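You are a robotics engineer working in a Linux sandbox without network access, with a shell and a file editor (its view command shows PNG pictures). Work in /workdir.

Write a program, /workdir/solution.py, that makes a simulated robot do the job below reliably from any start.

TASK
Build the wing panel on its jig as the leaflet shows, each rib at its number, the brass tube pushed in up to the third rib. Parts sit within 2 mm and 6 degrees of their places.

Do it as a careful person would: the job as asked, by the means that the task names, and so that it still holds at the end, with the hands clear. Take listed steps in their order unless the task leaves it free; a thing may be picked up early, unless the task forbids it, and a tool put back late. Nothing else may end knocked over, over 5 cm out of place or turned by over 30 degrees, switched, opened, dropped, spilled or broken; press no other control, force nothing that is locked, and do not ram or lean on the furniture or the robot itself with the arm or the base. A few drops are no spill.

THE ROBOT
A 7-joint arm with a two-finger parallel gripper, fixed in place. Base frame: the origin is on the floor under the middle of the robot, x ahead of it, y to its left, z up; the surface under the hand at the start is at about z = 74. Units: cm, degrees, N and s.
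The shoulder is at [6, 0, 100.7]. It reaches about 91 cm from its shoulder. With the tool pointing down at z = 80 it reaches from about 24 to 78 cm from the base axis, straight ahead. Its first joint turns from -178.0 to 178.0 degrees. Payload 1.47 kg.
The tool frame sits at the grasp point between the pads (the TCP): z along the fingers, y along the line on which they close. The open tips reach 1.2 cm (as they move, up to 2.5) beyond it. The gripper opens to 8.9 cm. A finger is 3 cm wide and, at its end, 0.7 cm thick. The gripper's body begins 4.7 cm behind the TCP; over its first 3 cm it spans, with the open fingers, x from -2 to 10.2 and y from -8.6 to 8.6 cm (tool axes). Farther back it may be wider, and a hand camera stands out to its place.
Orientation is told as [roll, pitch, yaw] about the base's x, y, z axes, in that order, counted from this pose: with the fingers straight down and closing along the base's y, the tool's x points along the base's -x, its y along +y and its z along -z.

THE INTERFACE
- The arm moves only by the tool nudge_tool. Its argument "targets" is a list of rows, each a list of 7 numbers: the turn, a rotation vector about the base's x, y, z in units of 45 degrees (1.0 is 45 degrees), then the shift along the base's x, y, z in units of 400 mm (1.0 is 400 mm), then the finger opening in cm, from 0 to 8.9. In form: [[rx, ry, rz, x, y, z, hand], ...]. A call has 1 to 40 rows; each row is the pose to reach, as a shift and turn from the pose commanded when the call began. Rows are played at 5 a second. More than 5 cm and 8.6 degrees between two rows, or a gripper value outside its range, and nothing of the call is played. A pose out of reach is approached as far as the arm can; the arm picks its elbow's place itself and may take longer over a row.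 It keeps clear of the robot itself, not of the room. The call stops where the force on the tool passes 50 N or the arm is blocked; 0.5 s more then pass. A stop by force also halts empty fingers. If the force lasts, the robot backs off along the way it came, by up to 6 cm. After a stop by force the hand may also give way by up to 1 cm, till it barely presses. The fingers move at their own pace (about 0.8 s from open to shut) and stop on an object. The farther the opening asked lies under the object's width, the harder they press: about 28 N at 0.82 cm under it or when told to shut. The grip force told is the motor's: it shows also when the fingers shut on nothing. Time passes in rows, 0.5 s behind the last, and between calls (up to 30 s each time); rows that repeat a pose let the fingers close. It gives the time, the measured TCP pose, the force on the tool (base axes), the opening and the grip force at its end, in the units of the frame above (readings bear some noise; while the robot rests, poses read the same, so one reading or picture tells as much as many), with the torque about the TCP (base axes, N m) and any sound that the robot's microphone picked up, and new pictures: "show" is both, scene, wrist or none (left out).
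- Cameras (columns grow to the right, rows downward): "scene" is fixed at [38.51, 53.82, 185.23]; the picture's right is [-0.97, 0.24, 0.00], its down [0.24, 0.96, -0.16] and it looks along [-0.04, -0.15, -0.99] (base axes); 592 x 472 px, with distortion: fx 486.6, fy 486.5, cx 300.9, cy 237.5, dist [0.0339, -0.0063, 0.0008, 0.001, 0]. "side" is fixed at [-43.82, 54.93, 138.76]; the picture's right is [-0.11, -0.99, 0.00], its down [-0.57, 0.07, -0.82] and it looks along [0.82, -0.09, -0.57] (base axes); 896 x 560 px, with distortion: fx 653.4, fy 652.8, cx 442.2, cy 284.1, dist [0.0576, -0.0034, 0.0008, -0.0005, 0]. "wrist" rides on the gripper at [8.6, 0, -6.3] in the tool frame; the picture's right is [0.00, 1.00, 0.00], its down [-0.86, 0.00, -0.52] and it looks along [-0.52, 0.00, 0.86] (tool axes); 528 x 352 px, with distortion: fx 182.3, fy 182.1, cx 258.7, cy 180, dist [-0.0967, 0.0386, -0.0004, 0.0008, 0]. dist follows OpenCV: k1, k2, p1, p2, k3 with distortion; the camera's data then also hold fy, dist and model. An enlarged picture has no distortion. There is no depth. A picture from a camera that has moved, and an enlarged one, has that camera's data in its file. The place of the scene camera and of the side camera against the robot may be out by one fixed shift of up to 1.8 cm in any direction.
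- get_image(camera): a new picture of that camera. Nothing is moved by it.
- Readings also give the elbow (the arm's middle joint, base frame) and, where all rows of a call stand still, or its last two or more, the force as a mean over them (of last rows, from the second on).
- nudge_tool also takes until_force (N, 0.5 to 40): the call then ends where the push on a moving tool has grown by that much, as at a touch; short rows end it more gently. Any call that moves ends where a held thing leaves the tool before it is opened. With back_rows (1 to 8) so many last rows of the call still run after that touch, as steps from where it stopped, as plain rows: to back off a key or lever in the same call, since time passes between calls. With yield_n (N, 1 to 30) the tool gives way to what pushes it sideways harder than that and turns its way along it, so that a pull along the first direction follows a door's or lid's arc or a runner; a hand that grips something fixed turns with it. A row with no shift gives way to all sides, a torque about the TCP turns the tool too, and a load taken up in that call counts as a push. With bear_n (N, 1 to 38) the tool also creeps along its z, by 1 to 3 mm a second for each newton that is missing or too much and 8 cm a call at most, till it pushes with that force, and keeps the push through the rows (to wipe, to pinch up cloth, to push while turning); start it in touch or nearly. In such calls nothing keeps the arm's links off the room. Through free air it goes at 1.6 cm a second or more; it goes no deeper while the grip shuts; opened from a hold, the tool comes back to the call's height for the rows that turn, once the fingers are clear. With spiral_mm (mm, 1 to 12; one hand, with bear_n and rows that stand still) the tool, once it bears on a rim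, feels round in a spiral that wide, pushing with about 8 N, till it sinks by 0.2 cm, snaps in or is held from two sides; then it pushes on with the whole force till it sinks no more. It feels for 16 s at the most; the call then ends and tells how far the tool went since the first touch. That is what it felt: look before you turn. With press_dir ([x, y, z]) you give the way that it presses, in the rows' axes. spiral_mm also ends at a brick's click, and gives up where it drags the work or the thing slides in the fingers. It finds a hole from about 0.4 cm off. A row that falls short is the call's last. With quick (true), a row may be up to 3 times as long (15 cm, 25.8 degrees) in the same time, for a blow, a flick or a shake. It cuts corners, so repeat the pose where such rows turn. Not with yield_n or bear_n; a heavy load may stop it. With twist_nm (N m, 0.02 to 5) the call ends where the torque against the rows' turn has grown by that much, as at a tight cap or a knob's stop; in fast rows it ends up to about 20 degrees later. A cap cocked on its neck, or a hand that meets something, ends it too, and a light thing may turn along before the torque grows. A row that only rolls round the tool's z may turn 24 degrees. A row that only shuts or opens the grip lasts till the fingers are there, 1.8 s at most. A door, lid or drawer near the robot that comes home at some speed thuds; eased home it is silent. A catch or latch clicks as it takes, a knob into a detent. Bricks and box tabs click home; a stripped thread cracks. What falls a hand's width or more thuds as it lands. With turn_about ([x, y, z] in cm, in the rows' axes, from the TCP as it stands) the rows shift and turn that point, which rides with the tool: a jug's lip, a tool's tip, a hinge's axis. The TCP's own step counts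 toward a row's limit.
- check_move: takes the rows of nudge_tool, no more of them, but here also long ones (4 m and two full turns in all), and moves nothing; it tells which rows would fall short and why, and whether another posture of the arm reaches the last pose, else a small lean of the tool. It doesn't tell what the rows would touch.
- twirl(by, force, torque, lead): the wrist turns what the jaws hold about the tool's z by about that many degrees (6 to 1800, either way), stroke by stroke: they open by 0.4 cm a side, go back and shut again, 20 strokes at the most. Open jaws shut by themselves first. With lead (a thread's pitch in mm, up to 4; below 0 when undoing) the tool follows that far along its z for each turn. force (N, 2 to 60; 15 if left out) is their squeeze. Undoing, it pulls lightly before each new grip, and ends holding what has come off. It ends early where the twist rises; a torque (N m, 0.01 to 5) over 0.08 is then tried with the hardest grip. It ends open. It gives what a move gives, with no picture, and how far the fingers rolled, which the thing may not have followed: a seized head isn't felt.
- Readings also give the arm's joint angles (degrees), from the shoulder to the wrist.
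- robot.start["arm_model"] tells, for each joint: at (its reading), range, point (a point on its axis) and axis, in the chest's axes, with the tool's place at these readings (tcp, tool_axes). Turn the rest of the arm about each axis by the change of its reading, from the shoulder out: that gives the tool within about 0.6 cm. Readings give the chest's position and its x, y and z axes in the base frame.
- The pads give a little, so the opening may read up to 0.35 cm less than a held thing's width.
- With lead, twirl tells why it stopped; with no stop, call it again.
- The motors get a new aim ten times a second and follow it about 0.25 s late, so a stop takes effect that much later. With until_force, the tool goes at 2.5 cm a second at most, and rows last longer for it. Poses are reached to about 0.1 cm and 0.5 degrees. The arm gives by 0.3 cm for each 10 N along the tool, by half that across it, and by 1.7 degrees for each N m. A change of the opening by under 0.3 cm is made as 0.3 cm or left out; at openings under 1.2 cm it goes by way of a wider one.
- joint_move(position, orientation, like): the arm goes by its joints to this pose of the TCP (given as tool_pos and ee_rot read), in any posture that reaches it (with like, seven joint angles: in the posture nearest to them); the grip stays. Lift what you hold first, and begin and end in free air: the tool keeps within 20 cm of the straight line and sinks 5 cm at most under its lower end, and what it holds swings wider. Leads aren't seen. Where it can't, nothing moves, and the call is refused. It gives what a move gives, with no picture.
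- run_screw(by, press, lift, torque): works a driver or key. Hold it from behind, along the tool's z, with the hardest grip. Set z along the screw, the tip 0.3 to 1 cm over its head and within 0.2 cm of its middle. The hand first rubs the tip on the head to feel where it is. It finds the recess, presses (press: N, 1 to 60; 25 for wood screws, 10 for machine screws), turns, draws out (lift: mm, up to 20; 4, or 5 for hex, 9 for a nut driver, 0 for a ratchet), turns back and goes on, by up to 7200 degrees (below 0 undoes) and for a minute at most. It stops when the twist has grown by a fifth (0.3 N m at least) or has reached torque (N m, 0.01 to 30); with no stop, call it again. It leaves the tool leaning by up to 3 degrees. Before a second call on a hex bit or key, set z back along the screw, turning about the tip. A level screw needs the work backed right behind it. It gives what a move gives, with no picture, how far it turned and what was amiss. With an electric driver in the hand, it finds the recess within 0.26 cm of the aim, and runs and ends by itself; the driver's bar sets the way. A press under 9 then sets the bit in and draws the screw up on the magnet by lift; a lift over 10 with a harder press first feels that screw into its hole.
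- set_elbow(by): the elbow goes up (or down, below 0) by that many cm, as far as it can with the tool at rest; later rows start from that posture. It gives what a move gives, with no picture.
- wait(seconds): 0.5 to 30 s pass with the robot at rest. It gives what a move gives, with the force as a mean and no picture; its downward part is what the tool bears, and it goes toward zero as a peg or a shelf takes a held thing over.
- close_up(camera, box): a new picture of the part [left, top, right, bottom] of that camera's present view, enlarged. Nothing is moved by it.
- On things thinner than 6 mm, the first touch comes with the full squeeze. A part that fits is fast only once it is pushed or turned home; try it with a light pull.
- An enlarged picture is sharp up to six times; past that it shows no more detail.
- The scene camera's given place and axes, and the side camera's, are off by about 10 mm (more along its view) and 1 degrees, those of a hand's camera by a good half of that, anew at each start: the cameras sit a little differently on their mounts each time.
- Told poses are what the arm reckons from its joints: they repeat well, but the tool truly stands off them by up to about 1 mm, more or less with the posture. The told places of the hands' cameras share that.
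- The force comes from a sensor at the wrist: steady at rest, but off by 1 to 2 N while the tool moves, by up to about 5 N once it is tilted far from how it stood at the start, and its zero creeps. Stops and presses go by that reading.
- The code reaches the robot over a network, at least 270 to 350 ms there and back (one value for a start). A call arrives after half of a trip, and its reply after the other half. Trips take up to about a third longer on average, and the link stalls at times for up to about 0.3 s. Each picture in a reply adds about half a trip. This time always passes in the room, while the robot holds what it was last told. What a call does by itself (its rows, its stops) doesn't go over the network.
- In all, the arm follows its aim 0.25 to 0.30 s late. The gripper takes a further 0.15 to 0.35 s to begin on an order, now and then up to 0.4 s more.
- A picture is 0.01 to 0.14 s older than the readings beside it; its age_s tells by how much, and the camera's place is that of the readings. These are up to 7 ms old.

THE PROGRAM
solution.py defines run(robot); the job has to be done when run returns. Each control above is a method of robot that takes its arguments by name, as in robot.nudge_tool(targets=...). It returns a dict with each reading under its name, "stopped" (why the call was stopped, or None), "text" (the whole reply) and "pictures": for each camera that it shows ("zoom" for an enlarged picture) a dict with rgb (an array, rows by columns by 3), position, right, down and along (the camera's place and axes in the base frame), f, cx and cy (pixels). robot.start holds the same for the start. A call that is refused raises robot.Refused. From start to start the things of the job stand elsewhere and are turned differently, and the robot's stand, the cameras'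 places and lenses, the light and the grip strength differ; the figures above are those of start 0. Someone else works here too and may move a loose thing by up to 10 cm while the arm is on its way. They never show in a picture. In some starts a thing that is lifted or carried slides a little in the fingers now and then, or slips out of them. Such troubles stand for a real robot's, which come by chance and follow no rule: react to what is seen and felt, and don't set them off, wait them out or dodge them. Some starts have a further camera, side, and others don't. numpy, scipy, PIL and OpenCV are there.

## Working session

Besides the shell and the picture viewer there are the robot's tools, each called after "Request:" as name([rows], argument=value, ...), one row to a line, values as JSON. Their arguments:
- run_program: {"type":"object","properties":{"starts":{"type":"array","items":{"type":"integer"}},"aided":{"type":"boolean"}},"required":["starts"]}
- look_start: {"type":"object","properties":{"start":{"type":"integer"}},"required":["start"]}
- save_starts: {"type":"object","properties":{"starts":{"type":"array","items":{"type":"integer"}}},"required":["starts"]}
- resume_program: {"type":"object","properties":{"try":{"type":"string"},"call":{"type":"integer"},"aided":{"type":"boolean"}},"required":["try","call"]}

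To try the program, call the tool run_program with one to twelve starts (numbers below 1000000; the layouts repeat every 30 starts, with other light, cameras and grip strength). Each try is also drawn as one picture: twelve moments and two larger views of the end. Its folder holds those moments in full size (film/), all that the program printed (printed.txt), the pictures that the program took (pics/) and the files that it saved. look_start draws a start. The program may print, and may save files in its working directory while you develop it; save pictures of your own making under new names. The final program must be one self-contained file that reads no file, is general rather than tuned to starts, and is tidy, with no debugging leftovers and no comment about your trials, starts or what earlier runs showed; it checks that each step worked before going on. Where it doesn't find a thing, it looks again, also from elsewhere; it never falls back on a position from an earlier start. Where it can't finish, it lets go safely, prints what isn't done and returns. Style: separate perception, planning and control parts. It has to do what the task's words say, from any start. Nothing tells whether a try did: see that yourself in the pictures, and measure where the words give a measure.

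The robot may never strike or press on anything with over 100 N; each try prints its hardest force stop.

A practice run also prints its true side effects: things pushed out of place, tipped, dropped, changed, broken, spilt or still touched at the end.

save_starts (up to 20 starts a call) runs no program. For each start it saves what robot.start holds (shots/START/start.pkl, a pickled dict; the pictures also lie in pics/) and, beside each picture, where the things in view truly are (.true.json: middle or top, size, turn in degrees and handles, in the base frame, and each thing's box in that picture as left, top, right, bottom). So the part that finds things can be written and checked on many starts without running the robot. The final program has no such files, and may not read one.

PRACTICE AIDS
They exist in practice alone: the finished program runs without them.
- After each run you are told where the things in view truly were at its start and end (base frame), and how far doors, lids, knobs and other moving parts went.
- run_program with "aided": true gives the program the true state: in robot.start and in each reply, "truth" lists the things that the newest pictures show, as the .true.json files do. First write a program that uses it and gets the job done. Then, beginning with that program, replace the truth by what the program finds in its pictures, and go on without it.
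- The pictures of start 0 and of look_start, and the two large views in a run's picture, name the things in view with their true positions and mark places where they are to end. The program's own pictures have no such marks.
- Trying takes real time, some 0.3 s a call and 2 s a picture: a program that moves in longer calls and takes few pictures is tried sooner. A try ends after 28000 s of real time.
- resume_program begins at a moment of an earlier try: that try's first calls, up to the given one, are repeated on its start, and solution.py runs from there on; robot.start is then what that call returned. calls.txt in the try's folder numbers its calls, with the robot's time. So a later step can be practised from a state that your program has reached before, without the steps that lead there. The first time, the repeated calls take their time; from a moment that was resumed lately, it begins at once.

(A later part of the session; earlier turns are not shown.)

```bash
cd /workdir && cat src/50_plan.py
```

```text
# ======================================================================================
# Planning: grasps and places
# ======================================================================================

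UP = np.array([0.0, 0.0, 1.0])
SAFE_HEIGHT = 6.6       # what travels stays over this
SAG = 0.06              # how far a carried part may come to hang down, for each cm from the fingers
TUBE_STUB = 1.3         # the tube is let go this far short of W3, and then pushed
TURNING_LEAN = 62       # a quarter turn begins at this lean, so that the camera ends clear of the mat
TURNING_DROP = 0.3
TURNING_YAWS = (-35, -65)       # a lying part is laid so for its quarter turn, which suits the wrist
SHOVE_RUN_UP = 0.8
OVERHANG = 1.3          # a flat rib that sticks out this far over a stand's side tips up against it
PARKING = [(33, -10), (39, -10), (28, -10), (33, 13), (-32, 13)]


def hand(heading, lean=0.0):
    """The tool pointing down with its camera toward `heading`; a lean swings the tips that way."""
    return turn("z", heading) @ turn("x", 180) @ turn("y", lean)


def split_heading(tool):
    """A tool's heading, and the least tilt that takes the upright tool to it."""
    tilt = Rotation.align_vectors([tool[:3, 2]], [-UP])[0]
    return bearing(tilt.inv().apply(tool[:3, 0])), tilt.as_rotvec(degrees=True)


def lowest(bodies):
    return min(carry(frame, shape.corners if shape in (PALM, CAMERA_BODY) else shape.points)[:, 2].min()
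               for shape, frame in bodies)


def raised(frame, height):
    return shift(z=height) @ frame


def drawn_back(tool, distance):
    """The pose moved as nearly upward as the plane of the pads allows."""
    return shift(*distance * unit(UP - tool[2, 1] * tool[:3, 1])) @ tool


@dataclass
class Grasp:
    grip: np.ndarray            # the tool's pose in the part's frame
    width: float
    cost: float = 0.0
    shallow: bool = False       # whether the tips have to feel their way down to the ground
    swing: np.ndarray = None    # how the shutting pads move the part, in its own frame

    def gripped(self, frame):
        """Where a part that lay at that pose is once the pads have shut."""
        return frame if self.swing is None else frame @ self.swing

    def tool(self, frame):
        return self.gripped(frame) @ self.grip

    @property
    def span(self):
        """The room that the part takes between the open pads."""
        return self.width if self.swing is None else self.width + 0.9


@dataclass
class Move:
    action: str                 # "seat", "thread", "lay", "straighten" or "shove"
    part: Part
    grasp: Grasp
    opening: float              # of the fingers on their way to the part
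    target: np.ndarray          # where the part is let go


def cheapest(grasps):
    return sorted(grasps, key=lambda grasp: grasp.cost)


def pinch(tips, axes, width, cost=0.0):
    return Grasp(shift(*tips) @ axes @ shift(z=-finger_reach(width)), width, cost)


def squared(hold, planned):
    """A part's pose in the tool's frame once the pads have pressed it flat between them, as planned."""
    normal = hold[:3, :3] @ planned[1, :3]
    result = pose(hold[:3, 3], Rotation.align_vectors([(0, 1, 0)], [normal])[0].as_matrix() @ hold[:3, :3])
    result[1, 3] = planned[1, 3]
    return result


def corner_rise(lean):
    """How far the middle of a leaning finger tip lies over its lower corner."""
    return FINGER_WIDTH / 2 * abs(np.sin(np.radians(lean)))


def seating_grasps(part):
    """The grasps with which a part can be put in its place."""
    if part.kind == "rib":
        return [pinch((0, y, z + corner_rise(lean)), hand(90, lean), RIB_THICKNESS, lean / 20 + abs(y - 2.7) / 4 + z)
                for lean in range(0, 45, 5) for y in (2.7, 3.4, 2.12, 4.5, 0.8, 6.3) for z in (0.3, 0.9)]
    if part.kind == "tube":
        return [pinch((-x, 0, -0.5), hand(180), 0.6, x) for x in (6.2, 6.45)]
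    if part.kind == "mount":
        return [pinch((x, 0, z), hand(heading, lean), 2.0, abs(x) + z + abs(lean) / 20)
                for heading in (180, 0) for x in (0, 0.35, -0.35) for z in (-0.3, -0.1, 0.1) for lean in (0, 12, -12)]
    if part.kind == "servo":
        return [pinch((x, 0, 0.25), hand(heading), 1.2, abs(x)) for heading in (180, 0) for x in (0, 0.35, -0.35)]
    side = part.shape.most[1] * 2
    return [pinch((x, 0, -side / 2 - depth), hand(heading), side, abs(x) / 12 + (heading == 0) * 0.1 - depth)
            for heading in (180, 0) for x in RIB_PITCH * np.array([0, 1, -1]) for depth in (0.55, 0.2, -0.1)]


def pinches(shape, frame, axis, centre, offsets, insets, leans):
    """Yields grasps from above that shut along one axis of a shape which lies at that pose. They sit
    at the offsets from the centre, and the tips stay short of the shape's underside by the insets."""
    rise, across, reach = frame[2, :3], np.eye(3)[axis], np.ptp(shape.corners, axis=0).max() / 2 + 1
    down = unit(rise[axis] * across - rise)
    for side, offset in itertools.product((1, -1) if abs(rise[axis]) < 0.75 else (), offsets):
        upright = pose(centre, np.c_[side * np.cross(across, down), side * across, down]) @ shift(x=offset)
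        points = carry(inverse(upright), shape.points)
        depths = points[np.abs(points[:, 0]) < FINGER_WIDTH / 2, 2]
        for inset, lean in itertools.product(insets if len(depths) else (), leans):
            tips = upright @ shift(z=depths.max() - inset - corner_rise(lean)) @ turn("y", lean)
            points = carry(inverse(tips), shape.points)
            bite = points[(np.abs(points[:, 0]) < FINGER_WIDTH / 2) & (points[:, 2] < 0)]
            depth = -bite[:, 2].min(initial=0)
            if 0.17 < depth < 3.7 and (width := np.ptp(bite[:, 1])) > 0.25:
                cost = 2 * abs(offset) / reach + abs(lean) / 25 + inset + 0.4 / depth + width / 8 + 2 * abs(rise[axis])
                grip = tips @ shift(0, bite[:, 1].min() + width / 2, -finger_reach(width))
                yield Grasp(grip, width, cost, depth < 0.45)


def handling_grasps(part):
    """Grasps for taking a part, however it lies, to where it can be gripped anew."""
    shape, frame, origin = part.shape, part.pose, np.zeros(3)
    if part.kind in LONG:
        return list(pinches(shape, frame, 1, origin, shape.most[0] * np.linspace(-0.6, 0.6, 9), (-0.3, 0.1), (0, 20, -20)))
    if part.kind in SMALL:
        return [grasp for axis in range(3) for grasp in
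                pinches(shape, frame, axis, origin, 0.8 * np.arange(-4, 5), (0.15, 0.45, 0.8, 1.5), (0, 25, -25, 45, -45))]
    edges = pinches(shape, frame, 2, origin, 1.2 * np.arange(-10, 11), (0.1,), (0, 12, -12, 24, -24))
    tilt = np.degrees(np.arctan2(frame[2, 0], abs(frame[2, 2]))) * np.sign(frame[2, 2])
    swing = shift(z=1.6) @ turn("y", np.clip(tilt, -25, 25)) @ shift(z=-1.6) if abs(tilt) > 8 else None
    faces = pinches(shape, frame if swing is None else frame @ swing, 0, (0, 1.5, 0), 1.5 * np.arange(-4, 5),
                    (0.5, 0.9, 1.3, 1.75), (0, 15, -15, 30, -30)) if abs(tilt) < 65 else ()
    return [*(replace(grasp, swing=swing) for grasp in faces), *(replace(grasp, cost=grasp.cost + 3) for grasp in edges)]


def fingers_behind(part, way):
    """Yields poses of the shut fingers from which they shove a part that way, as grasps."""
    course = shift(*landmarks(part, part.pose)[1]) @ turn("z", bearing(way))
    points = carry(inverse(course), carry(part.pose, part.shape.points))
    for side, aside, lift in itertools.product((90, -90, 0, 180), (0, 0.9, -0.9), (0.1, 0.6)):
        half_width, half_depth = (FINGER_WIDTH / 2, 0.7) if side % 180 else (0.7, FINGER_WIDTH / 2)
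        met = points[np.abs(points[:, 1] - aside) < half_width - 0.2]
        rear = met[met[:, 0] < met[:, 0].min(initial=0) + 0.5]
        if len(rear) and np.ptp(rear[:, 2]) > lift + 0.15:
            tips = course @ shift(rear[:, 0].min() - half_depth - SHOVE_RUN_UP, aside, rear[:, 2].min() + lift)
            grasp = pinch((0, 0, 0), inverse(part.pose) @ tips @ hand(side), 0)
            yield replace(grasp, shallow=np.ptp(rear[:, 2]) < 0.5)


def laid(part, axes, x=0.0, y=0.0):
    """The pose of a part that rests on the mat with its middle at that place, turned as `axes`."""
    points = carry(axes, part.shape.points)
    low, high = points.min(axis=0), points.max(axis=0)
    return shift(x - (low[0] + high[0]) / 2, y - (low[1] + high[1]) / 2, -low[2]) @ axes


def resting_axes(frame):
    """How a small part that lies so is to be laid down: with the same side up, and ready
    for a quarter turn toward upright from the +x side."""
    axis = np.abs(frame[2, :3]).argmax()
    up, ahead = np.eye(3)[axis] * np.sign(frame[2, axis]), np.eye(3)[0 if axis == 2 else 2]
    return pose(axes=np.array([ahead, np.cross(up, ahead), up]))


def is_upright(frame):
    return resting_axes(frame)[2, 2] > 0.5


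def turning_grasp(part):
    """A grasp for the quarter turn, as deep as the mat allows before and after it."""
    axes = resting_axes(part.pose)
    corners = carry(axes, part.shape.corners)
    x, _, z = corners.min(axis=0) + 0.14
    tips = (x - TURNING_DROP + corner_rise(90 - TURNING_LEAN), 0, z + corner_rise(TURNING_LEAN))
    grasp = pinch(tips, hand(180, TURNING_LEAN), np.ptp(corners[:, 1]))
    return Grasp(inverse(axes) @ grasp.grip, grasp.width)


def rests(part, frame):
    """Places, the best first, where a part that is now at that pose can be laid down to be gripped anew."""
    if part.kind == "rib":
        stands = sorted(STANDS, key=lambda x: abs(x - 20))
        tipping = [shift(x + side * (STAND_WIDTH / 2 + OVERHANG), 3.3, STAND_TOP + RIB_THICKNESS / 2) @ turn("y", -90 * side)
                   for x in stands for side in (1, -1)]
        return [shift(x, STAND_LINE, STAND_FLOOR) for x in stands] + tipping
    if part.kind == "tube":
        return [shift(*CRADLE) @ shift(x=-0.2) @ turn("z", yaw) for yaw in (0, 180)]
    if part.kind in RODS:
        return [shift(0, y, RACK_TOP + part.shape.most[2]) @ turn("z", yaw)
                for y in (-12.2, -9.1, -15.3, -5.9) for yaw in (0, 180)]
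    yaws = (0, 180) if is_upright(frame) else TURNING_YAWS
    return [laid(part, turn("z", yaw) @ resting_axes(frame), x, y) for x, y in PARKING for yaw in yaws]


def parkings(part, hold, width):
    """Poses in which a part, held so by an upright tool, comes down on the open mat."""
    frames = [laid(part, pose(axes=(hand(heading) @ hold)[:3, :3]), x, y) for heading in (180, 0) for x, y in PARKING]
    return [raised(frame, max(0.0, 0.15 - lowest(finger_bodies(frame @ inverse(hold), width)))) for frame in frames]


def nearest_twin(part, frame):
    """Of the poses that look alike for this part, the one most like its seat's. A rod is taken
    to lie level across its width."""
    if part.kind in ("rib", "servo"):
        return frame
    if part.kind in LONG:
        across = unit(np.cross(UP, frame[:3, 0]))
        frame = pose(frame[:3, 3], np.c_[frame[:3, 0], across, np.cross(frame[:3, 0], across)])
    return frame if frame[0, 0] > 0 else frame @ turn("z", 180)


def landmarks(part, frame):
    """A part's one end, its middle and its other end."""
    middle = (part.shape.least + part.shape.most) / 2
    half = (part.shape.most - part.shape.least) / 2
    return carry(frame, middle + np.outer((-1, 0, 1), half * (half == half.max())))


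def displacement(part, frame, other):
    return np.linalg.norm(landmarks(part, frame) - landmarks(part, other), axis=1).max()


def is_within(part, frame, limits, angle=180):
    """Whether a part's landmarks are that near to where that pose has them, along the three axes."""
    return (part.pose is not None and gap(part.pose, frame)[1] < angle
            and (np.abs(landmarks(part, part.pose) - landmarks(part, frame)) < limits).all())


def is_in_stand(part):
    return any(is_within(part, shift(x, STAND_LINE, STAND_FLOOR), (0.3, 2.5, 0.3), 8) for x in STANDS)


def is_threaded(part):
    """Whether the part is the tube and runs through the holes of W1 and W2."""
    return part.kind == "tube" and is_within(part, part.seat, (4.2, 0.4, 0.4))


def is_askew(part):
    """Whether the part is a rib that stands in its clips, but leans."""
    return part.kind == "rib" and is_within(part, part.seat, (0.45, 0.3, 0.25), 18) and not is_seated(part)


def is_free_to_slide(part):
    """Whether the part is one of the upper rods, which have no end stops."""
    return part.kind in RODS and part.seat[2, 3] > SLOT_FLOOR + 1


def is_seated(part):
    if part.kind == "tube":
        return is_within(part, part.seat, (0.3, 0.4, 0.4))
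    return is_within(part, part.seat, (0.15 if is_free_to_slide(part) else 0.3, 0.25, 0.2), 4 if part.kind == "rib" else 5)


def is_astray(part):
    """Whether the part lies on the jig, away from its seat."""
    return (part.pose is not None and not (part.done or is_askew(part) or is_threaded(part))
            and (ground_height(*landmarks(part, part.pose)[:, :2].T) == JIG_TOP).any())


def room_among(bodies, tool, opening):
    """The gap that the gripper keeps to the bodies on its way down to the pose."""
    least = 0.5
    for distance in (0, 0.7, 1.5, 3):
        if least > 0:
            least = clearance(gripper_bodies(drawn_back(tool, distance), opening), bodies, least)
    return least


def lies_under(part, frame, others):
    lifted = [(part.shape, raised(frame, height)) for height in np.arange(0.3, 3, 0.15)]
    return clearance(lifted, [(other.shape, other.pose) for other in others], 0.1) < -0.04


def next_probe(felt, first, span):
    """Where to feel for a seat next, or None: by the deepest try so far, on the side to which the part
    was pushed there. `felt` lists each try's place, how far it fell short, and that push."""
    if not felt:
        return first
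    least = min(short for _, short, _ in felt)
    place, _, push = next(result for result in felt if result[1] < least + 0.05)
    lattice = [first + 0.08 * np.array(steps) for steps in itertools.product(*(range(-count, count + 1) for count in span))]
    fresh = [probe for probe in lattice if not any(np.allclose(probe, result[0]) for result in felt)]
    return min(fresh, key=lambda probe: np.linalg.norm(probe - place - 0.04 * np.clip(push, -1.5, 1.5)), default=None)


# ======================================================================================
# Planning: ways and moves
# ======================================================================================

class Planner:
    """Chooses views, grasps and ways, from the arm's build and from what stands on the table."""

    def __init__(self, model, parts):
        points, axes = np.array(model["point"]), np.array(model["axis"])
        self.span = np.linalg.norm(points[3] - points[1]) + np.linalg.norm(points[5] - points[3])
        offset = np.array(model["tcp"]) - points[5]
        self.hand_length = abs(offset @ axes[6])
        self.wrist_offset = np.linalg.norm(np.cross(offset, axes[6]))
        self.shoulder = None        # known once the board is
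        self.parts = parts

    # ---------------------------------------------------------------- the arm

    def twist(self, tool):
        """The tool's heading against the direction in which the arm points."""
        return wrap(split_heading(tool)[0] - bearing(tool[:3, 3] - self.shoulder))

    def reaches(self, tool):
        flange = carry(tool, (0, 0, -self.hand_length))
        inward = self.shoulder - flange
        wrist = flange + self.wrist_offset * unit(inward - (inward @ tool[:3, 2]) * tool[:3, 2])
        stretch = np.linalg.norm(wrist - self.shoulder)
        return tool[2, 2] < -0.4 and 20 < stretch < self.span - 1.3 and abs(self.twist(tool)) < 160

    def rolled(self, hold, frame):
        """A hold of the tube, rolled about its axis as far as the arm needs to take it to that pose."""
        holds = [hold @ turn("x", -roll) for roll in (0, 6, 12, 18)]
        return next((rolled for rolled in holds if self.reaches(frame @ inverse(rolled))), holds[-1])

    def clear_pose(self):
        """A pose high over the board, straight ahead of the shoulder."""
        return shift(self.shoulder[0], 0, 30) @ hand(90)

    def aloft(self, tool, load=None):
        """The pose raised, if need be, to where the hand and its load pass over everything."""
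        low = lowest(gripper_bodies(tool, 2.0))
        if load:
            low = min(low, lowest([(load[0], tool @ load[1])]) - SAG * lever_arms(load[0]).max())
        return raised(tool, max(0.0, SAFE_HEIGHT - low))

    def way(self, start, twist, goal, opening, load=None):
        """Poses from `start`, where the wrist has the given twist, over everything to above the goal."""
        ends = [self.aloft(tool, load) for tool in (start, goal)]
        twists = (twist, self.twist(goal))
        headings = [bearing(tool[:3, 3] - self.shoulder) + angle for tool, angle in zip(ends, twists)]
        headings = [near + wrap(split_heading(tool)[0] - near) for tool, near in zip(ends, headings)]
        tilts = [split_heading(tool)[1] for tool in ends]
        swing = max(abs(headings[1] - headings[0]), np.linalg.norm(tilts[1] - tilts[0]))
        count = 2 + int(max(gap(*ends)[0] / 8, swing / 15))
        for bow in (0, -4, 4, -8, -14):
            poses = []
            for share in np.linspace(0, 1, count):
                place = ends[0][:3, 3] * (1 - share) + ends[1][:3, 3] * share + (0, bow * np.sin(np.pi * share), 0)
                tilt = motion(np.r_[0, 0, 0, tilts[0] * (1 - share) + tilts[1] * share])
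                tool = shift(*place) @ tilt @ hand(headings[0] * (1 - share) + headings[1] * share)
                poses.append(self.aloft(tool, load))
            bodies = [body for tool in poses[1:-1] for body in gripper_bodies(tool, opening)]
            bodies += [(load[0], tool @ load[1]) for tool in poses[1:-1] if load]
            if clearance(bodies, [(KEEP_OUT, np.eye(4))]) > 0.3:
                break
        return poses

    def viewpoint(self, mount, target, headings, distance, leans):
        """A free pose from which the camera looks at the target, for the first heading that has one."""
        for heading, lean, extra in itertools.product(headings, (*leans, 15, 30, 42), (0, 4)):
            axes = hand(heading, lean)
            tool = self.aloft(shift(*(target - carry(axes @ mount, (0, 0, distance + extra)))) @ axes)
            if self.reaches(tool) and clearance(gripper_bodies(tool, WIDE_OPEN), [(KEEP_OUT, np.eye(4))]) > 0.5:
                return tool
        return None

    # ---------------------------------------------------------------- room

    def room(self, part, tool, opening):
        return room_among(surroundings(self.parts, part), tool, opening)

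    def has_room(self, part, tool, opening, least):
        return self.reaches(tool) and self.reaches(raised(tool, 6)) and self.room(part, tool, opening) > least

    def widest_opening(self, part, tool, width, spare):
        """The opening that leaves most room on both sides of the fingers, and that room."""
        room, opening = max((min(extra / 2, self.room(part, tool, width + extra)), width + extra) for extra in spare)
        return opening, room

    def unplaced(self, without):
        return [part for part in self.parts if part is not without and part.pose is not None and not part.done]

    def is_built_in(self, part, frame):
        """Whether that pose is about the part's seat, and a part of a later step is seated on it."""
        later = [other for other in self.parts[self.parts.index(part) + 1:] if other.done]
        return displacement(part, frame, part.seat) < 1 and lies_under(part, frame, later)

    def is_pinned(self, part):
        """Whether the part can't be lifted without lifting another."""
        if part.kind != "tube" and displacement(part, part.pose, part.seat) < 1:
            return self.is_built_in(part, part.pose) or lies_under(part, part.pose, self.unplaced(part))
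        return lies_under(part, part.pose, [other for other in self.parts if other is not part and other.pose is not None])

    def vacant(self, part, targets, ignored=None):
        """Those of the targets that leave room for the fingers beside the other loose parts."""
        others = [(other.shape, other.pose) for other in self.unplaced(part) if other is not ignored]
        return [target for target in targets if clearance([(part.shape, target)], others, 2.5) > 2.2
                and clearance([(part.shape, target)], FURNITURE, 0.1) > -0.05]

    # ---------------------------------------------------------------- moves

    def openings(self, part, grasps, least):
        """Yields the grasps that leave the fingers that much room, the best first, each with its opening."""
        for grasp in cheapest(grasps):
            tool = drawn_back(grasp.tool(part.pose), 0.2 * grasp.shallow)
            if self.has_room(part, tool, grasp.span, least):
                opening, room = self.widest_opening(part, tool, grasp.span, (1.3, 0.9, 0.6, 0.4))
                if room > least:
                    yield grasp, opening

    def transfers(self, action, part, grasps, targets, least):
        """Yields the moves that take a part to one of the targets or, without any, to the open mat."""
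        for grasp, opening in self.openings(part, grasps, least):
            for target in self.vacant(part, parkings(part, inverse(grasp.grip), grasp.width)) if targets is None else targets:
                if self.has_room(part, drawn_back(target @ grasp.grip, 0.2 * grasp.shallow), grasp.width + 0.5, least / 2):
                    yield Move(action, part, grasp, opening, target)
                    break

    def straightenings(self, part):
        """Yields moves that pinch a leaning rib upright where it stands."""
        grasps = [replace(grasp, swing=inverse(part.pose) @ part.seat) for grasp in seating_grasps(part)]
        for grasp, opening in self.openings(part, grasps, 0.1):
            yield Move("straighten", part, grasp, opening, part.seat)

    def rightings(self, part):
        """Yields moves that give a small part a quarter turn toward upright, if it lies flat."""
        axes = resting_axes(part.pose)
        yaw = turn("z", bearing(part.pose[:3, :3] @ axes[0, :3]))
        if not is_upright(part.pose) and gap(pose(axes=part.pose[:3, :3]), yaw @ axes)[1] < 15:
            spots = [laid(part, yaw @ turn("y", -90) @ axes, x, y) for x, y in PARKING]
            targets = [raised(spot, TURNING_DROP) for spot in self.vacant(part, spots)]
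            yield from self.transfers("lay", part, [turning_grasp(part)], targets, 0.05)

    def clearings(self, part, grasps, movable):
        """Yields moves that take some of the movable parts from over a part, or from where a grasp of it needs room."""
        fixed = surroundings([other for other in self.parts if other not in movable], part)
        tools = ((grasp.tool(part.pose), grasp) for grasp in cheapest(grasps))
        fingers = (finger_bodies(tool, grasp.span + 1.3) for tool, grasp in tools
                   if self.reaches(tool) and room_among(fixed, drawn_back(tool, 0.2 * grasp.shallow), grasp.span + 0.6) > 0.22)
        needed = [(part.shape, raised(part.pose, height)) for height in (0, 0.5, 1)] + next(fingers, [])

        def leeway(other, frame):
            return clearance([(other.shape, frame)], needed, 0.35)

        for other in movable:
            if leeway(other, other.pose) < 0.2 and not self.is_pinned(other):
                spots = rests(other, other.pose)
                if other.kind in RODS:
                    lines = sorted([other.pose[1, 3], *np.arange(-15.8, -5.2, 0.7)], key=lambda y: abs(y - other.pose[1, 3]))
                    spots = [shift(x, y, RACK_TOP + other.shape.most[2]) for y in lines if y < -5.2 for x in (0, -4.7, 4.7)]
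                spots = [spot for spot in self.vacant(other, spots, part) if leeway(other, spot) > 0.25]
                yield from self.transfers("lay", other, handling_grasps(other), spots, 0.1)

    def shoves(self, part, grasps):
        """Yields moves that slide a part, before the shut fingers, to where one of its best grasps has room."""
        others, grasps = surroundings(self.parts, part), cheapest(grasps)[:12]
        first, _, last = landmarks(part, part.pose)
        for distance, angle in itertools.product((1, 2, 4, 7, 11), (90, 270, 180, 0)):
            way = turn("z", bearing(last - first) + angle)[:3, 0]
            frames = [shift(*length * way) @ part.pose for length in np.arange(distance, -0.1, -0.5)]
            if (np.abs(landmarks(part, frames[0])[1, :2]) < (BENCH_END - 5, 16)).all() \
                    and clearance([(part.shape, raised(frame, 0.15)) for frame in frames], others, 0.1) > -0.06 \
                    and any(self.has_room(part, drawn_back(grasp.tool(frames[0]), 0.2), grasp.span + 0.9, 0.22) for grasp in grasps):
                clear = (grasp for grasp in fingers_behind(part, way)
                         if all(self.has_room(part, raised(grasp.tool(frame), 0.2), 0, 0.1) for frame in frames[::-1]))
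                for grasp in itertools.islice(clear, 1):
                    yield Move("shove", part, grasp, 0.0, shift(*SHOVE_RUN_UP * way) @ frames[0])

    def moves(self, part):
        """Yields the moves that bring a part nearer to its seat, the best first."""
        if is_askew(part):
            yield from self.straightenings(part)
        if self.is_built_in(part, part.pose):
            return
        action, seat = ("thread", shift(x=-TUBE_STUB) @ part.seat) if part.kind == "tube" else ("seat", part.seat)
        is_due = all(other.done for other in self.parts[:self.parts.index(part)])
        grasps, pinned = handling_grasps(part), self.is_pinned(part)
        elsewhere = [rest for rest in self.vacant(part, rests(part, part.pose)) if displacement(part, rest, part.pose) > 1]
        elsewhere.sort(key=lambda rest: sum(displacement(part, rest, old) < 1 for old in part.visited[1:]))
        for least in () if pinned else (0.22, 0.07):
            if is_due and (part.kind != "rib" or is_in_stand(part)):
                yield from self.transfers(action, part, seating_grasps(part), [seat], least)
            if part.kind in SMALL:
                yield from self.rightings(part)
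            yield from self.transfers("lay", part, grasps, elsewhere, least)
            yield from self.clearings(part, grasps, self.unplaced(part))
        if pinned:
            yield from self.clearings(part, grasps, self.unplaced(part))
        else:
            yield from self.transfers("lay", part, grasps, None, 0.07)
        yield from self.shoves(part, grasps)
        seated = [other for other in self.parts if other.done and not self.is_built_in(other, other.seat)]
        yield from self.transfers("lay", part, grasps if pinned else [], None, 0.07)
        yield from self.clearings(part, grasps, self.unplaced(part) + seated)

    def way_out(self, part, frame, hold, width):
        """A place where a held part, now at that pose, can be laid down."""
        fallback = parkings(part, hold, width)
        return next((rest for rest in self.vacant(part, rests(part, frame) + fallback)
                     if self.has_room(part, drawn_back(rest @ inverse(hold), 0.2), width + 0.5, 0)), fallback[0])
```

```bash
cd /workdir && cat src/60_control.py src/70_scout.py
```

```text
# ======================================================================================
# Control
# ======================================================================================

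class Arm:
    """Moves the tool through poses given in the board's frame."""

    def __init__(self, robot):
        self.robot = robot
        self.board = np.eye(4)                  # the board's pose in the base frame
        self._read(robot.start)
        self.home = pose(self._measured[:3, 3], Rotation.from_matrix(
            np.transpose(np.dot(robot.start["arm_model"]["tool_axes"], robot.start["chest axes"]))).as_matrix())
        self._aim = self.home
        self.opening = self.width

    def _read(self, reply):
        axes = Rotation.from_euler("xyz", reply["ee_rot"], degrees=True).as_matrix() @ np.diag([-1.0, 1.0, -1.0])
        self._measured = pose(reply["tool_pos"], axes)
        self._force = np.array(reply.get("mean force", reply["wrist_force"]), float)
        self.width = reply["grip_width"]
        self.joints = reply["joint angles"]

    @property
    def tool(self):
        return inverse(self.board) @ self._measured

    @property
    def aim(self):
        return inverse(self.board) @ self._aim

    @property
    def force(self):
        return self._force @ self.board[:3, :3]

    def _rows(self, goals):
        spins = Rotation.from_matrix([goal[:3, :3] @ self._aim[:3, :3].T for goal in goals]).as_rotvec(degrees=True)
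        return [[float(value) for value in (*spin / 45, *(goal[:3, 3] - self._aim[:3, 3]) / 40, self.opening)]
                for spin, goal in zip(spins, goals)]

    def _play(self, goals, **options):
        """Plays one row for each pose. Tells whether they ran to their end."""
        try:
            reply = self.robot.nudge_tool(targets=self._rows(goals), **options)
        except self.robot.Refused as refusal:
            raise Trouble(f"the robot refused a move: {refusal}") from None
        self._read(reply)
        short = any(key.startswith("out of reach") for key in reply)
        if short or reply["stopped"] or "stopped" in reply["text"]:
            self._aim = self._measured
            if "left the tool" in reply["text"]:
                raise Slip("it slipped out of the fingers")
            if short:
                raise Trouble("the arm does not reach there")
            return False
        self._aim = goals[-1]
        return True

    def can_follow(self, poses):
        chosen = np.unique(np.linspace(0, len(poses) - 1, 40).round().astype(int))
        try:
            reply = self.robot.check_move(targets=self._rows([self.board @ poses[k] for k in chosen]))
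        except self.robot.Refused:
            return False
        return "would fall short" not in reply["text"]

    def follow(self, poses, stride=4.0, guard=None, rest=1):
        """Goes through the poses in rows of `stride` cm. With a guard it stops at a touch of that
        force and returns False."""
        goals, last = [], self._aim
        for goal in poses:
            goal = self.board @ goal
            distance, angle = gap(last, goal)
            count = int(np.ceil(max(distance / stride, angle / min(8.0, 4 * stride), 0.01)))
            goals += [blend(last, goal, (k + 1) / count) for k in range(count)]
            last = goal
        goals += [last] * rest
        while goals:
            count = next((k for k, goal in enumerate(goals[:40]) if gap(self._aim, goal)[1] > 165), 40)
            if not self._play(goals[:count], **({"until_force": guard} if guard else {})):
                if guard:
                    return False
                raise Trouble("the arm was stopped on its way")
            goals = goals[count:]
        return True

    def settle(self, goal, stride=2.0):
        """Goes to a pose in free air, and takes out what is left of the error."""
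        self.follow([goal], stride)
        for _ in range(2):
            distance, angle = gap(self.tool, goal)
            if distance < 0.05 and angle < 0.2:
                break
            self._aim = self._measured
            self.follow([goal], stride)

    def steer(self, point, place, guard):
        """Takes a point that rides with the tool along x to the place, in short steps that each take
        out some of the error so far. Returns False at a touch."""
        start = carry(self.tool, point)[0]
        for x in np.linspace(start, place[0], 2 + int(abs(place[0] - start) / 0.6))[1:]:
            error = (x, *place[1:]) - carry(self.tool, point)
            if not self.follow([shift(*error * (1, 0.4, 0.4)) @ self.aim], 0.3, guard):
                return False
        return True

    def change_posture(self, goal, joints):
        """Goes to a pose in free air by the joints, into the posture nearest to those joint angles."""
        goal = self.board @ goal
        angles = Rotation.from_matrix(goal[:3, :3] @ np.diag([-1.0, 1.0, -1.0])).as_euler("xyz", degrees=True)
        try:
            self._read(self.robot.joint_move(position=goal[:3, 3].tolist(), orientation=angles.tolist(), like=joints))
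        except self.robot.Refused:
            return
        self._aim = self._measured

    def set_fingers(self, opening):
        self.opening = float(np.clip(opening, 0, WIDE_OPEN))
        self._play([self._aim] * 3)
        for _ in range(3):
            before = self.width
            if abs(self.width - self.opening) < 0.1:
                break
            self._play([self._aim] * 2)
            if abs(self.width - before) < 0.06:
                break


class Pilot:
    """Takes the hand, and what it holds, from place to place."""

    def __init__(self, robot, parts):
        model = robot.start["arm_model"]
        self.arm = Arm(robot)
        self.eye = Eye(robot, self.arm)
        self.planner = Planner(model, parts)
        self._shoulder = np.array(robot.start["chest position"]) + model["point"][1]
        self.held = None        # the part in the fingers
        self.hold = None        # its pose in the tool's frame

    def set_board(self, board):
        self.arm.board = board
        self.planner.shoulder = carry(inverse(board), self._shoulder)

    def _way(self, goal):
        arm = self.arm
        twist = wrap(self.planner.twist(arm.aim) + arm.joints[-1]) - arm.joints[-1]
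        if self.held:
            return self.planner.way(arm.aim, twist, goal, arm.width, (self.held.shape, self.hold))
        return self.planner.way(arm.aim, twist, goal, WIDE_OPEN)

    def travel(self, goal):
        """Goes up, across and down to above the goal, or to the goal if that is high enough.
        An empty hand opens on the way, which clears the camera's view."""
        self.unwind()
        poses = self._way(goal)
        if poses[0][2, 3] > self.arm.aim[2, 3] + 0.3:
            self.arm.follow(poses[:1], 1.5, rest=0)
        if not self.held:
            self.arm.opening = WIDE_OPEN
        self.arm.follow(poses, 3.0 if self.held else 4.5)

    def unwind(self):
        """Takes an empty hand back to a plain posture if the shoulder's joints have wound up against each other."""
        arm, home = self.arm, self.planner.clear_pose()
        if not self.held and (abs(arm.joints[0]) > 130 or abs(arm.joints[2]) > 100):
            aloft = self.planner.aloft(arm.aim)
            with contextlib.suppress(Trouble):
                arm.follow([aloft, raised(aloft, max(0.0, home[2, 3] - 6 - aloft[2, 3]))], 2.0)
            if arm.tool[2, 3] > aloft[2, 3] - 1:
                direction = bearing(carry(arm.board, home[:3, 3]) - self._shoulder)
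                arm.change_posture(home, [float(direction), 10.0, 0.0, 95.0, 0.0, 75.0, 0.0])

    def can_do(self, move):
        """Asks the robot whether the arm gets through the whole of a move."""
        grasp = move.grasp
        there, goal = grasp.tool(move.part.pose), move.target @ grasp.grip
        onward = self.planner.way(there, self.planner.twist(there), goal, grasp.width, (move.part.shape, inverse(grasp.grip)))
        return self.arm.can_follow([*self._way(there), there, *onward, goal])

    def look_from(self, target, headings, distance, leans=(0,)):
        """Brings the camera to look at the target. Tells whether that could be done."""
        tool = self.planner.viewpoint(self.eye.mount, np.array(target, float), headings, distance, leans)
        for _ in range(0 if tool is None else 2):
            with contextlib.suppress(Trouble):
                self.travel(tool)
                return True
        return False

    def jig_offset(self):
        """The jig's pose as the arm's readings have it from here."""
        view = self.eye.wide()
        bodies = [(part.shape, part.pose) for part in self.planner.parts if part.pose is not None]
        if self.held:
            bodies.append((self.held.shape, view.tool @ self.hold))
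        fit = fit_shape([view], JIG, np.eye(4), (0.08, 0.08, 0.03, 0.04, 0.04, 0.15), bodies)
        return fit.pose if fit.match > 0.4 else np.eye(4)

    def near_views(self, part, frame):
        """Enlarged pictures of a part at or under the fingers."""
        points = carry(frame, part.shape.points[::5])
        if part.kind in SMALL:
            return [self.eye.close(points)]
        ahead = carry(inverse(self.arm.tool), points)[:, 0]
        groups = [points[ahead > 1.5], points[ahead < (0 if part.kind == "rib" else 1.5)]]
        return [self.eye.close(group, 0.5) for group in groups if len(group)]


# ======================================================================================
# Looking about
# ======================================================================================

GOOD_MATCH = 0.45
SEARCH_STOPS = (24, 43, 0, -22, -40)        # along the board
THREE_SIDES = ((180, 160, 200, 135), (90, 110, 70), (0, 20, 45))


class Scout:
    """Finds the jig and the parts, and measures the parts where they sit."""

    def __init__(self, robot, pilot, parts):
        self.robot, self.pilot, self.parts = robot, pilot, parts
        self.arm, self.eye = pilot.arm, pilot.eye

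    def of_kind(self, *kinds):
        return [part for part in self.parts if part.kind in kinds]

    # ---------------------------------------------------------------- the jig

    def sight_jig(self):
        """Brings the camera over the jig and corrects the board's pose by what it sees."""
        views = [View(picture) for picture in self.robot.start["pictures"].values()]
        for distance in (30, 38, 34):
            self.pilot.set_board(find_board(views))
            self.pilot.look_from((0, 4, JIG_TOP), (90,), distance)
            view = self.eye.wide()
            fit = find_jig(view, np.eye(4))
            if fit.match > GOOD_MATCH:
                self.pilot.set_board(self.arm.board @ shift(*fit.pose[:3, 3]) @ turn("z", bearing(fit.pose[:3, 0])))
                return
            view.camera = view.told
            views = [view, View(self.robot.get_image(camera="scene")["pictures"]["scene"])]
        raise Trouble("the jig was not found")

    def calibrate(self):
        """Finds the board's exact pose and how the camera sits on the hand."""
        arm = self.arm
        sightings = []
        for x, heading, lean in ((0, 180, 0), (6, 135, 0), (0, 90, 15), (-6, 45, 0), (0, 0, 0), (0, 90, 0)):
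            if self.pilot.look_from((x, 6.5, JIG_TOP), (heading,), 21, (lean,)):
                view = self.eye.wide()
                fit = find_jig(view, np.eye(4))
                if fit.match > GOOD_MATCH:
                    sightings.append((view, fit.pose))
        if len(sightings) < 4:
            raise Trouble("the jig was not seen clearly enough")
        above = shift(0, 7, JIG_TOP + finger_reach(0) + 2) @ hand(90)
        self.pilot.travel(above)
        arm.set_fingers(0)
        arm.follow([above], 0.5, guard=4)
        if arm.follow([raised(above, -4)], 0.12, guard=3):
            raise Trouble("the jig's top was not felt")
        level = arm.tool[2, 3] - finger_reach(0) - JIG_TOP
        self.eye.mount, correction = calibrate(sightings, self.eye.mount, level)
        self.pilot.set_board(arm.board @ correction)

    # ---------------------------------------------------------------- the parts, where they are kept

    def survey_ribs(self):
        sightings = {}
        for stands in np.reshape(STANDS, (-1, 2)):
            if self.pilot.look_from((stands.mean(), 6, 1.8), (180, 160), 19, (-10, 0)):
                view = self.eye.close([(x, y, z) for x in stands for y in (-3, 15) for z in (0.6, 3)], 0.5)
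                sightings.update({x: [view] for x in stands})
        for rib, frame in name_ribs(sightings, self.of_kind("rib")).items():
            rib.pose = frame

    def survey_rods(self):
        self.pilot.look_from((0, -11, RACK_TOP), (90,), 21, (20,))
        wide = self.eye.wide()
        ends = [self.eye.close([(x * side, y, 1.5) for x in (11, 19.5) for y in (-16, -5)], 0.5) for side in (-1, 1)]
        for kind, guess in reversed(scan_rack(wide)):
            part = next((part for part in self.of_kind(kind) if part.pose is None), None)
            if part:
                fit = fit_part(ends, part, guess, resting_play(part), FURNITURE)
                if fit.match > 0.35:
                    part.pose = fit.pose

    def survey_tube(self):
        tube, = self.of_kind("tube")
        self.pilot.look_from(CRADLE, (90, 45), 17)
        view = self.eye.close(CRADLE + tube.shape.corners, 1.5)
        fit = fit_part([view], tube, shift(*CRADLE), resting_play(tube), FURNITURE)
        if fit.match > GOOD_MATCH:
            tube.pose = fit.pose

    def survey(self):
        self.survey_rods()
        self.survey_tube()
        self.survey_ribs()
        self.search(self.of_kind(*SMALL)[::-1], SEARCH_STOPS[:2])

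    # ---------------------------------------------------------------- the parts, anywhere

    def look_around(self, points, margin, distance):
        """Enlarged pictures of the points from up to three sides."""
        middle = (np.min(points, axis=0) + np.max(points, axis=0)) / 2
        return [self.eye.close(points, margin) for headings in THREE_SIDES if self.pilot.look_from(middle, headings, distance)]

    def examine(self, part, guess):
        """Looks closely at where a part is thought to be, and gives it its pose if it is there."""
        points = carry(guess, part.shape.corners)
        views = self.look_around(points, 2.2, max(17, 0.6 * np.ptp(points, axis=0).max()))
        if len(views) > 1:
            part.pose = locate(views, part, guess, surroundings(self.parts, part))

    def search(self, parts, stops):
        """Looks for the parts from over one stop after another."""
        for x in stops:
            missing = [part for part in parts if part.pose is None]
            views = self.look_around([(x + dx, y, 0) for dx in (-15, 15) for y in (-17, 17)], 1, 28) if missing else []
            for part in missing if views else ():
                silhouettes, tried = Silhouettes(views, part, surroundings(self.parts)), []
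                while part.pose is None and len(tried) < 3 and (guesses := silhouettes.poses(tried)):
                    self.examine(part, guesses[0])
                    tried.append(landmarks(part, guesses[0])[1])

    def find(self, part):
        """Looks for a part where it was last known to be, and then all over the bench."""
        part.pose, stops = None, SEARCH_STOPS
        if part.trace is not None:
            self.examine(part, part.trace)
            x = float(np.clip(part.trace[0, 3], min(stops), max(stops)))
            stops = [x, *sorted(stops, key=lambda stop: abs(stop - x))]
        self.search([part], stops)
        if part.pose is None:
            raise Trouble(f"the {part.name} was not found")

    # ---------------------------------------------------------------- the parts on the jig

    def inspect(self, parts):
        """Measures parts against the jig, each from two directions or more, and notes whether they are seated."""
        points = np.vstack([carry(part.seat, part.shape.points) for part in parts])
        low, high = points[:, 0].min(), points[:, 0].max()
        stations = np.linspace(low + 4.5, high - 4.5, 2 + (len(parts) > 1)) if high - low > 15 else [(low + high) / 2]
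        sides = [(135, -15), (45, -15)] if any(part.kind not in LONG for part in parts) else [(90, -15)]
        sides += [(90, 45)] if any(part.kind in LONG for part in parts) else []
        views = []
        for k, x in enumerate(stations):
            near = points[np.abs(points[:, 0] - x) < 7.5]
            for heading, lean in sides[::-1 if k % 2 else 1]:
                if self.pilot.look_from((near.min(axis=0) + near.max(axis=0)) / 2, (heading, 90), 19, (lean, 0)):
                    view = self.eye.close(near)
                    view.camera = inverse(self.pilot.jig_offset()) @ view.camera
                    views.append(view)
        for part in parts:
            spread = np.r_[0.2, 0.2, 0.2, np.minimum(3, 12 / lever_arms(part.shape))]
            spread[3] *= part.kind not in LONG
            if part.kind == "tube":
                spread *= (1, 0.3, 0.2, 0, 0.2, 0.3)
            fit = fit_part(views, part, part.seat, spread, surroundings(self.parts, part))
            part.pose, part.trace = fit.pose if fit.match > 0.4 else None, part.seat
            part.done = is_seated(part)

    def review(self):
        """Checks all that has been seated; what seems amiss gets a second look of its own. A part
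        with others seated on it can't have left its place, though a rib may have come to lean."""
        seated = [part for part in self.parts if part.done]
        if seated:
            self.inspect(seated)
        for part in reversed(seated):
            if not part.done:
                self.inspect([part])
            if not part.done and not is_askew(part) and self.pilot.planner.is_built_in(part, part.seat):
                part.pose, part.done = part.seat, True
```

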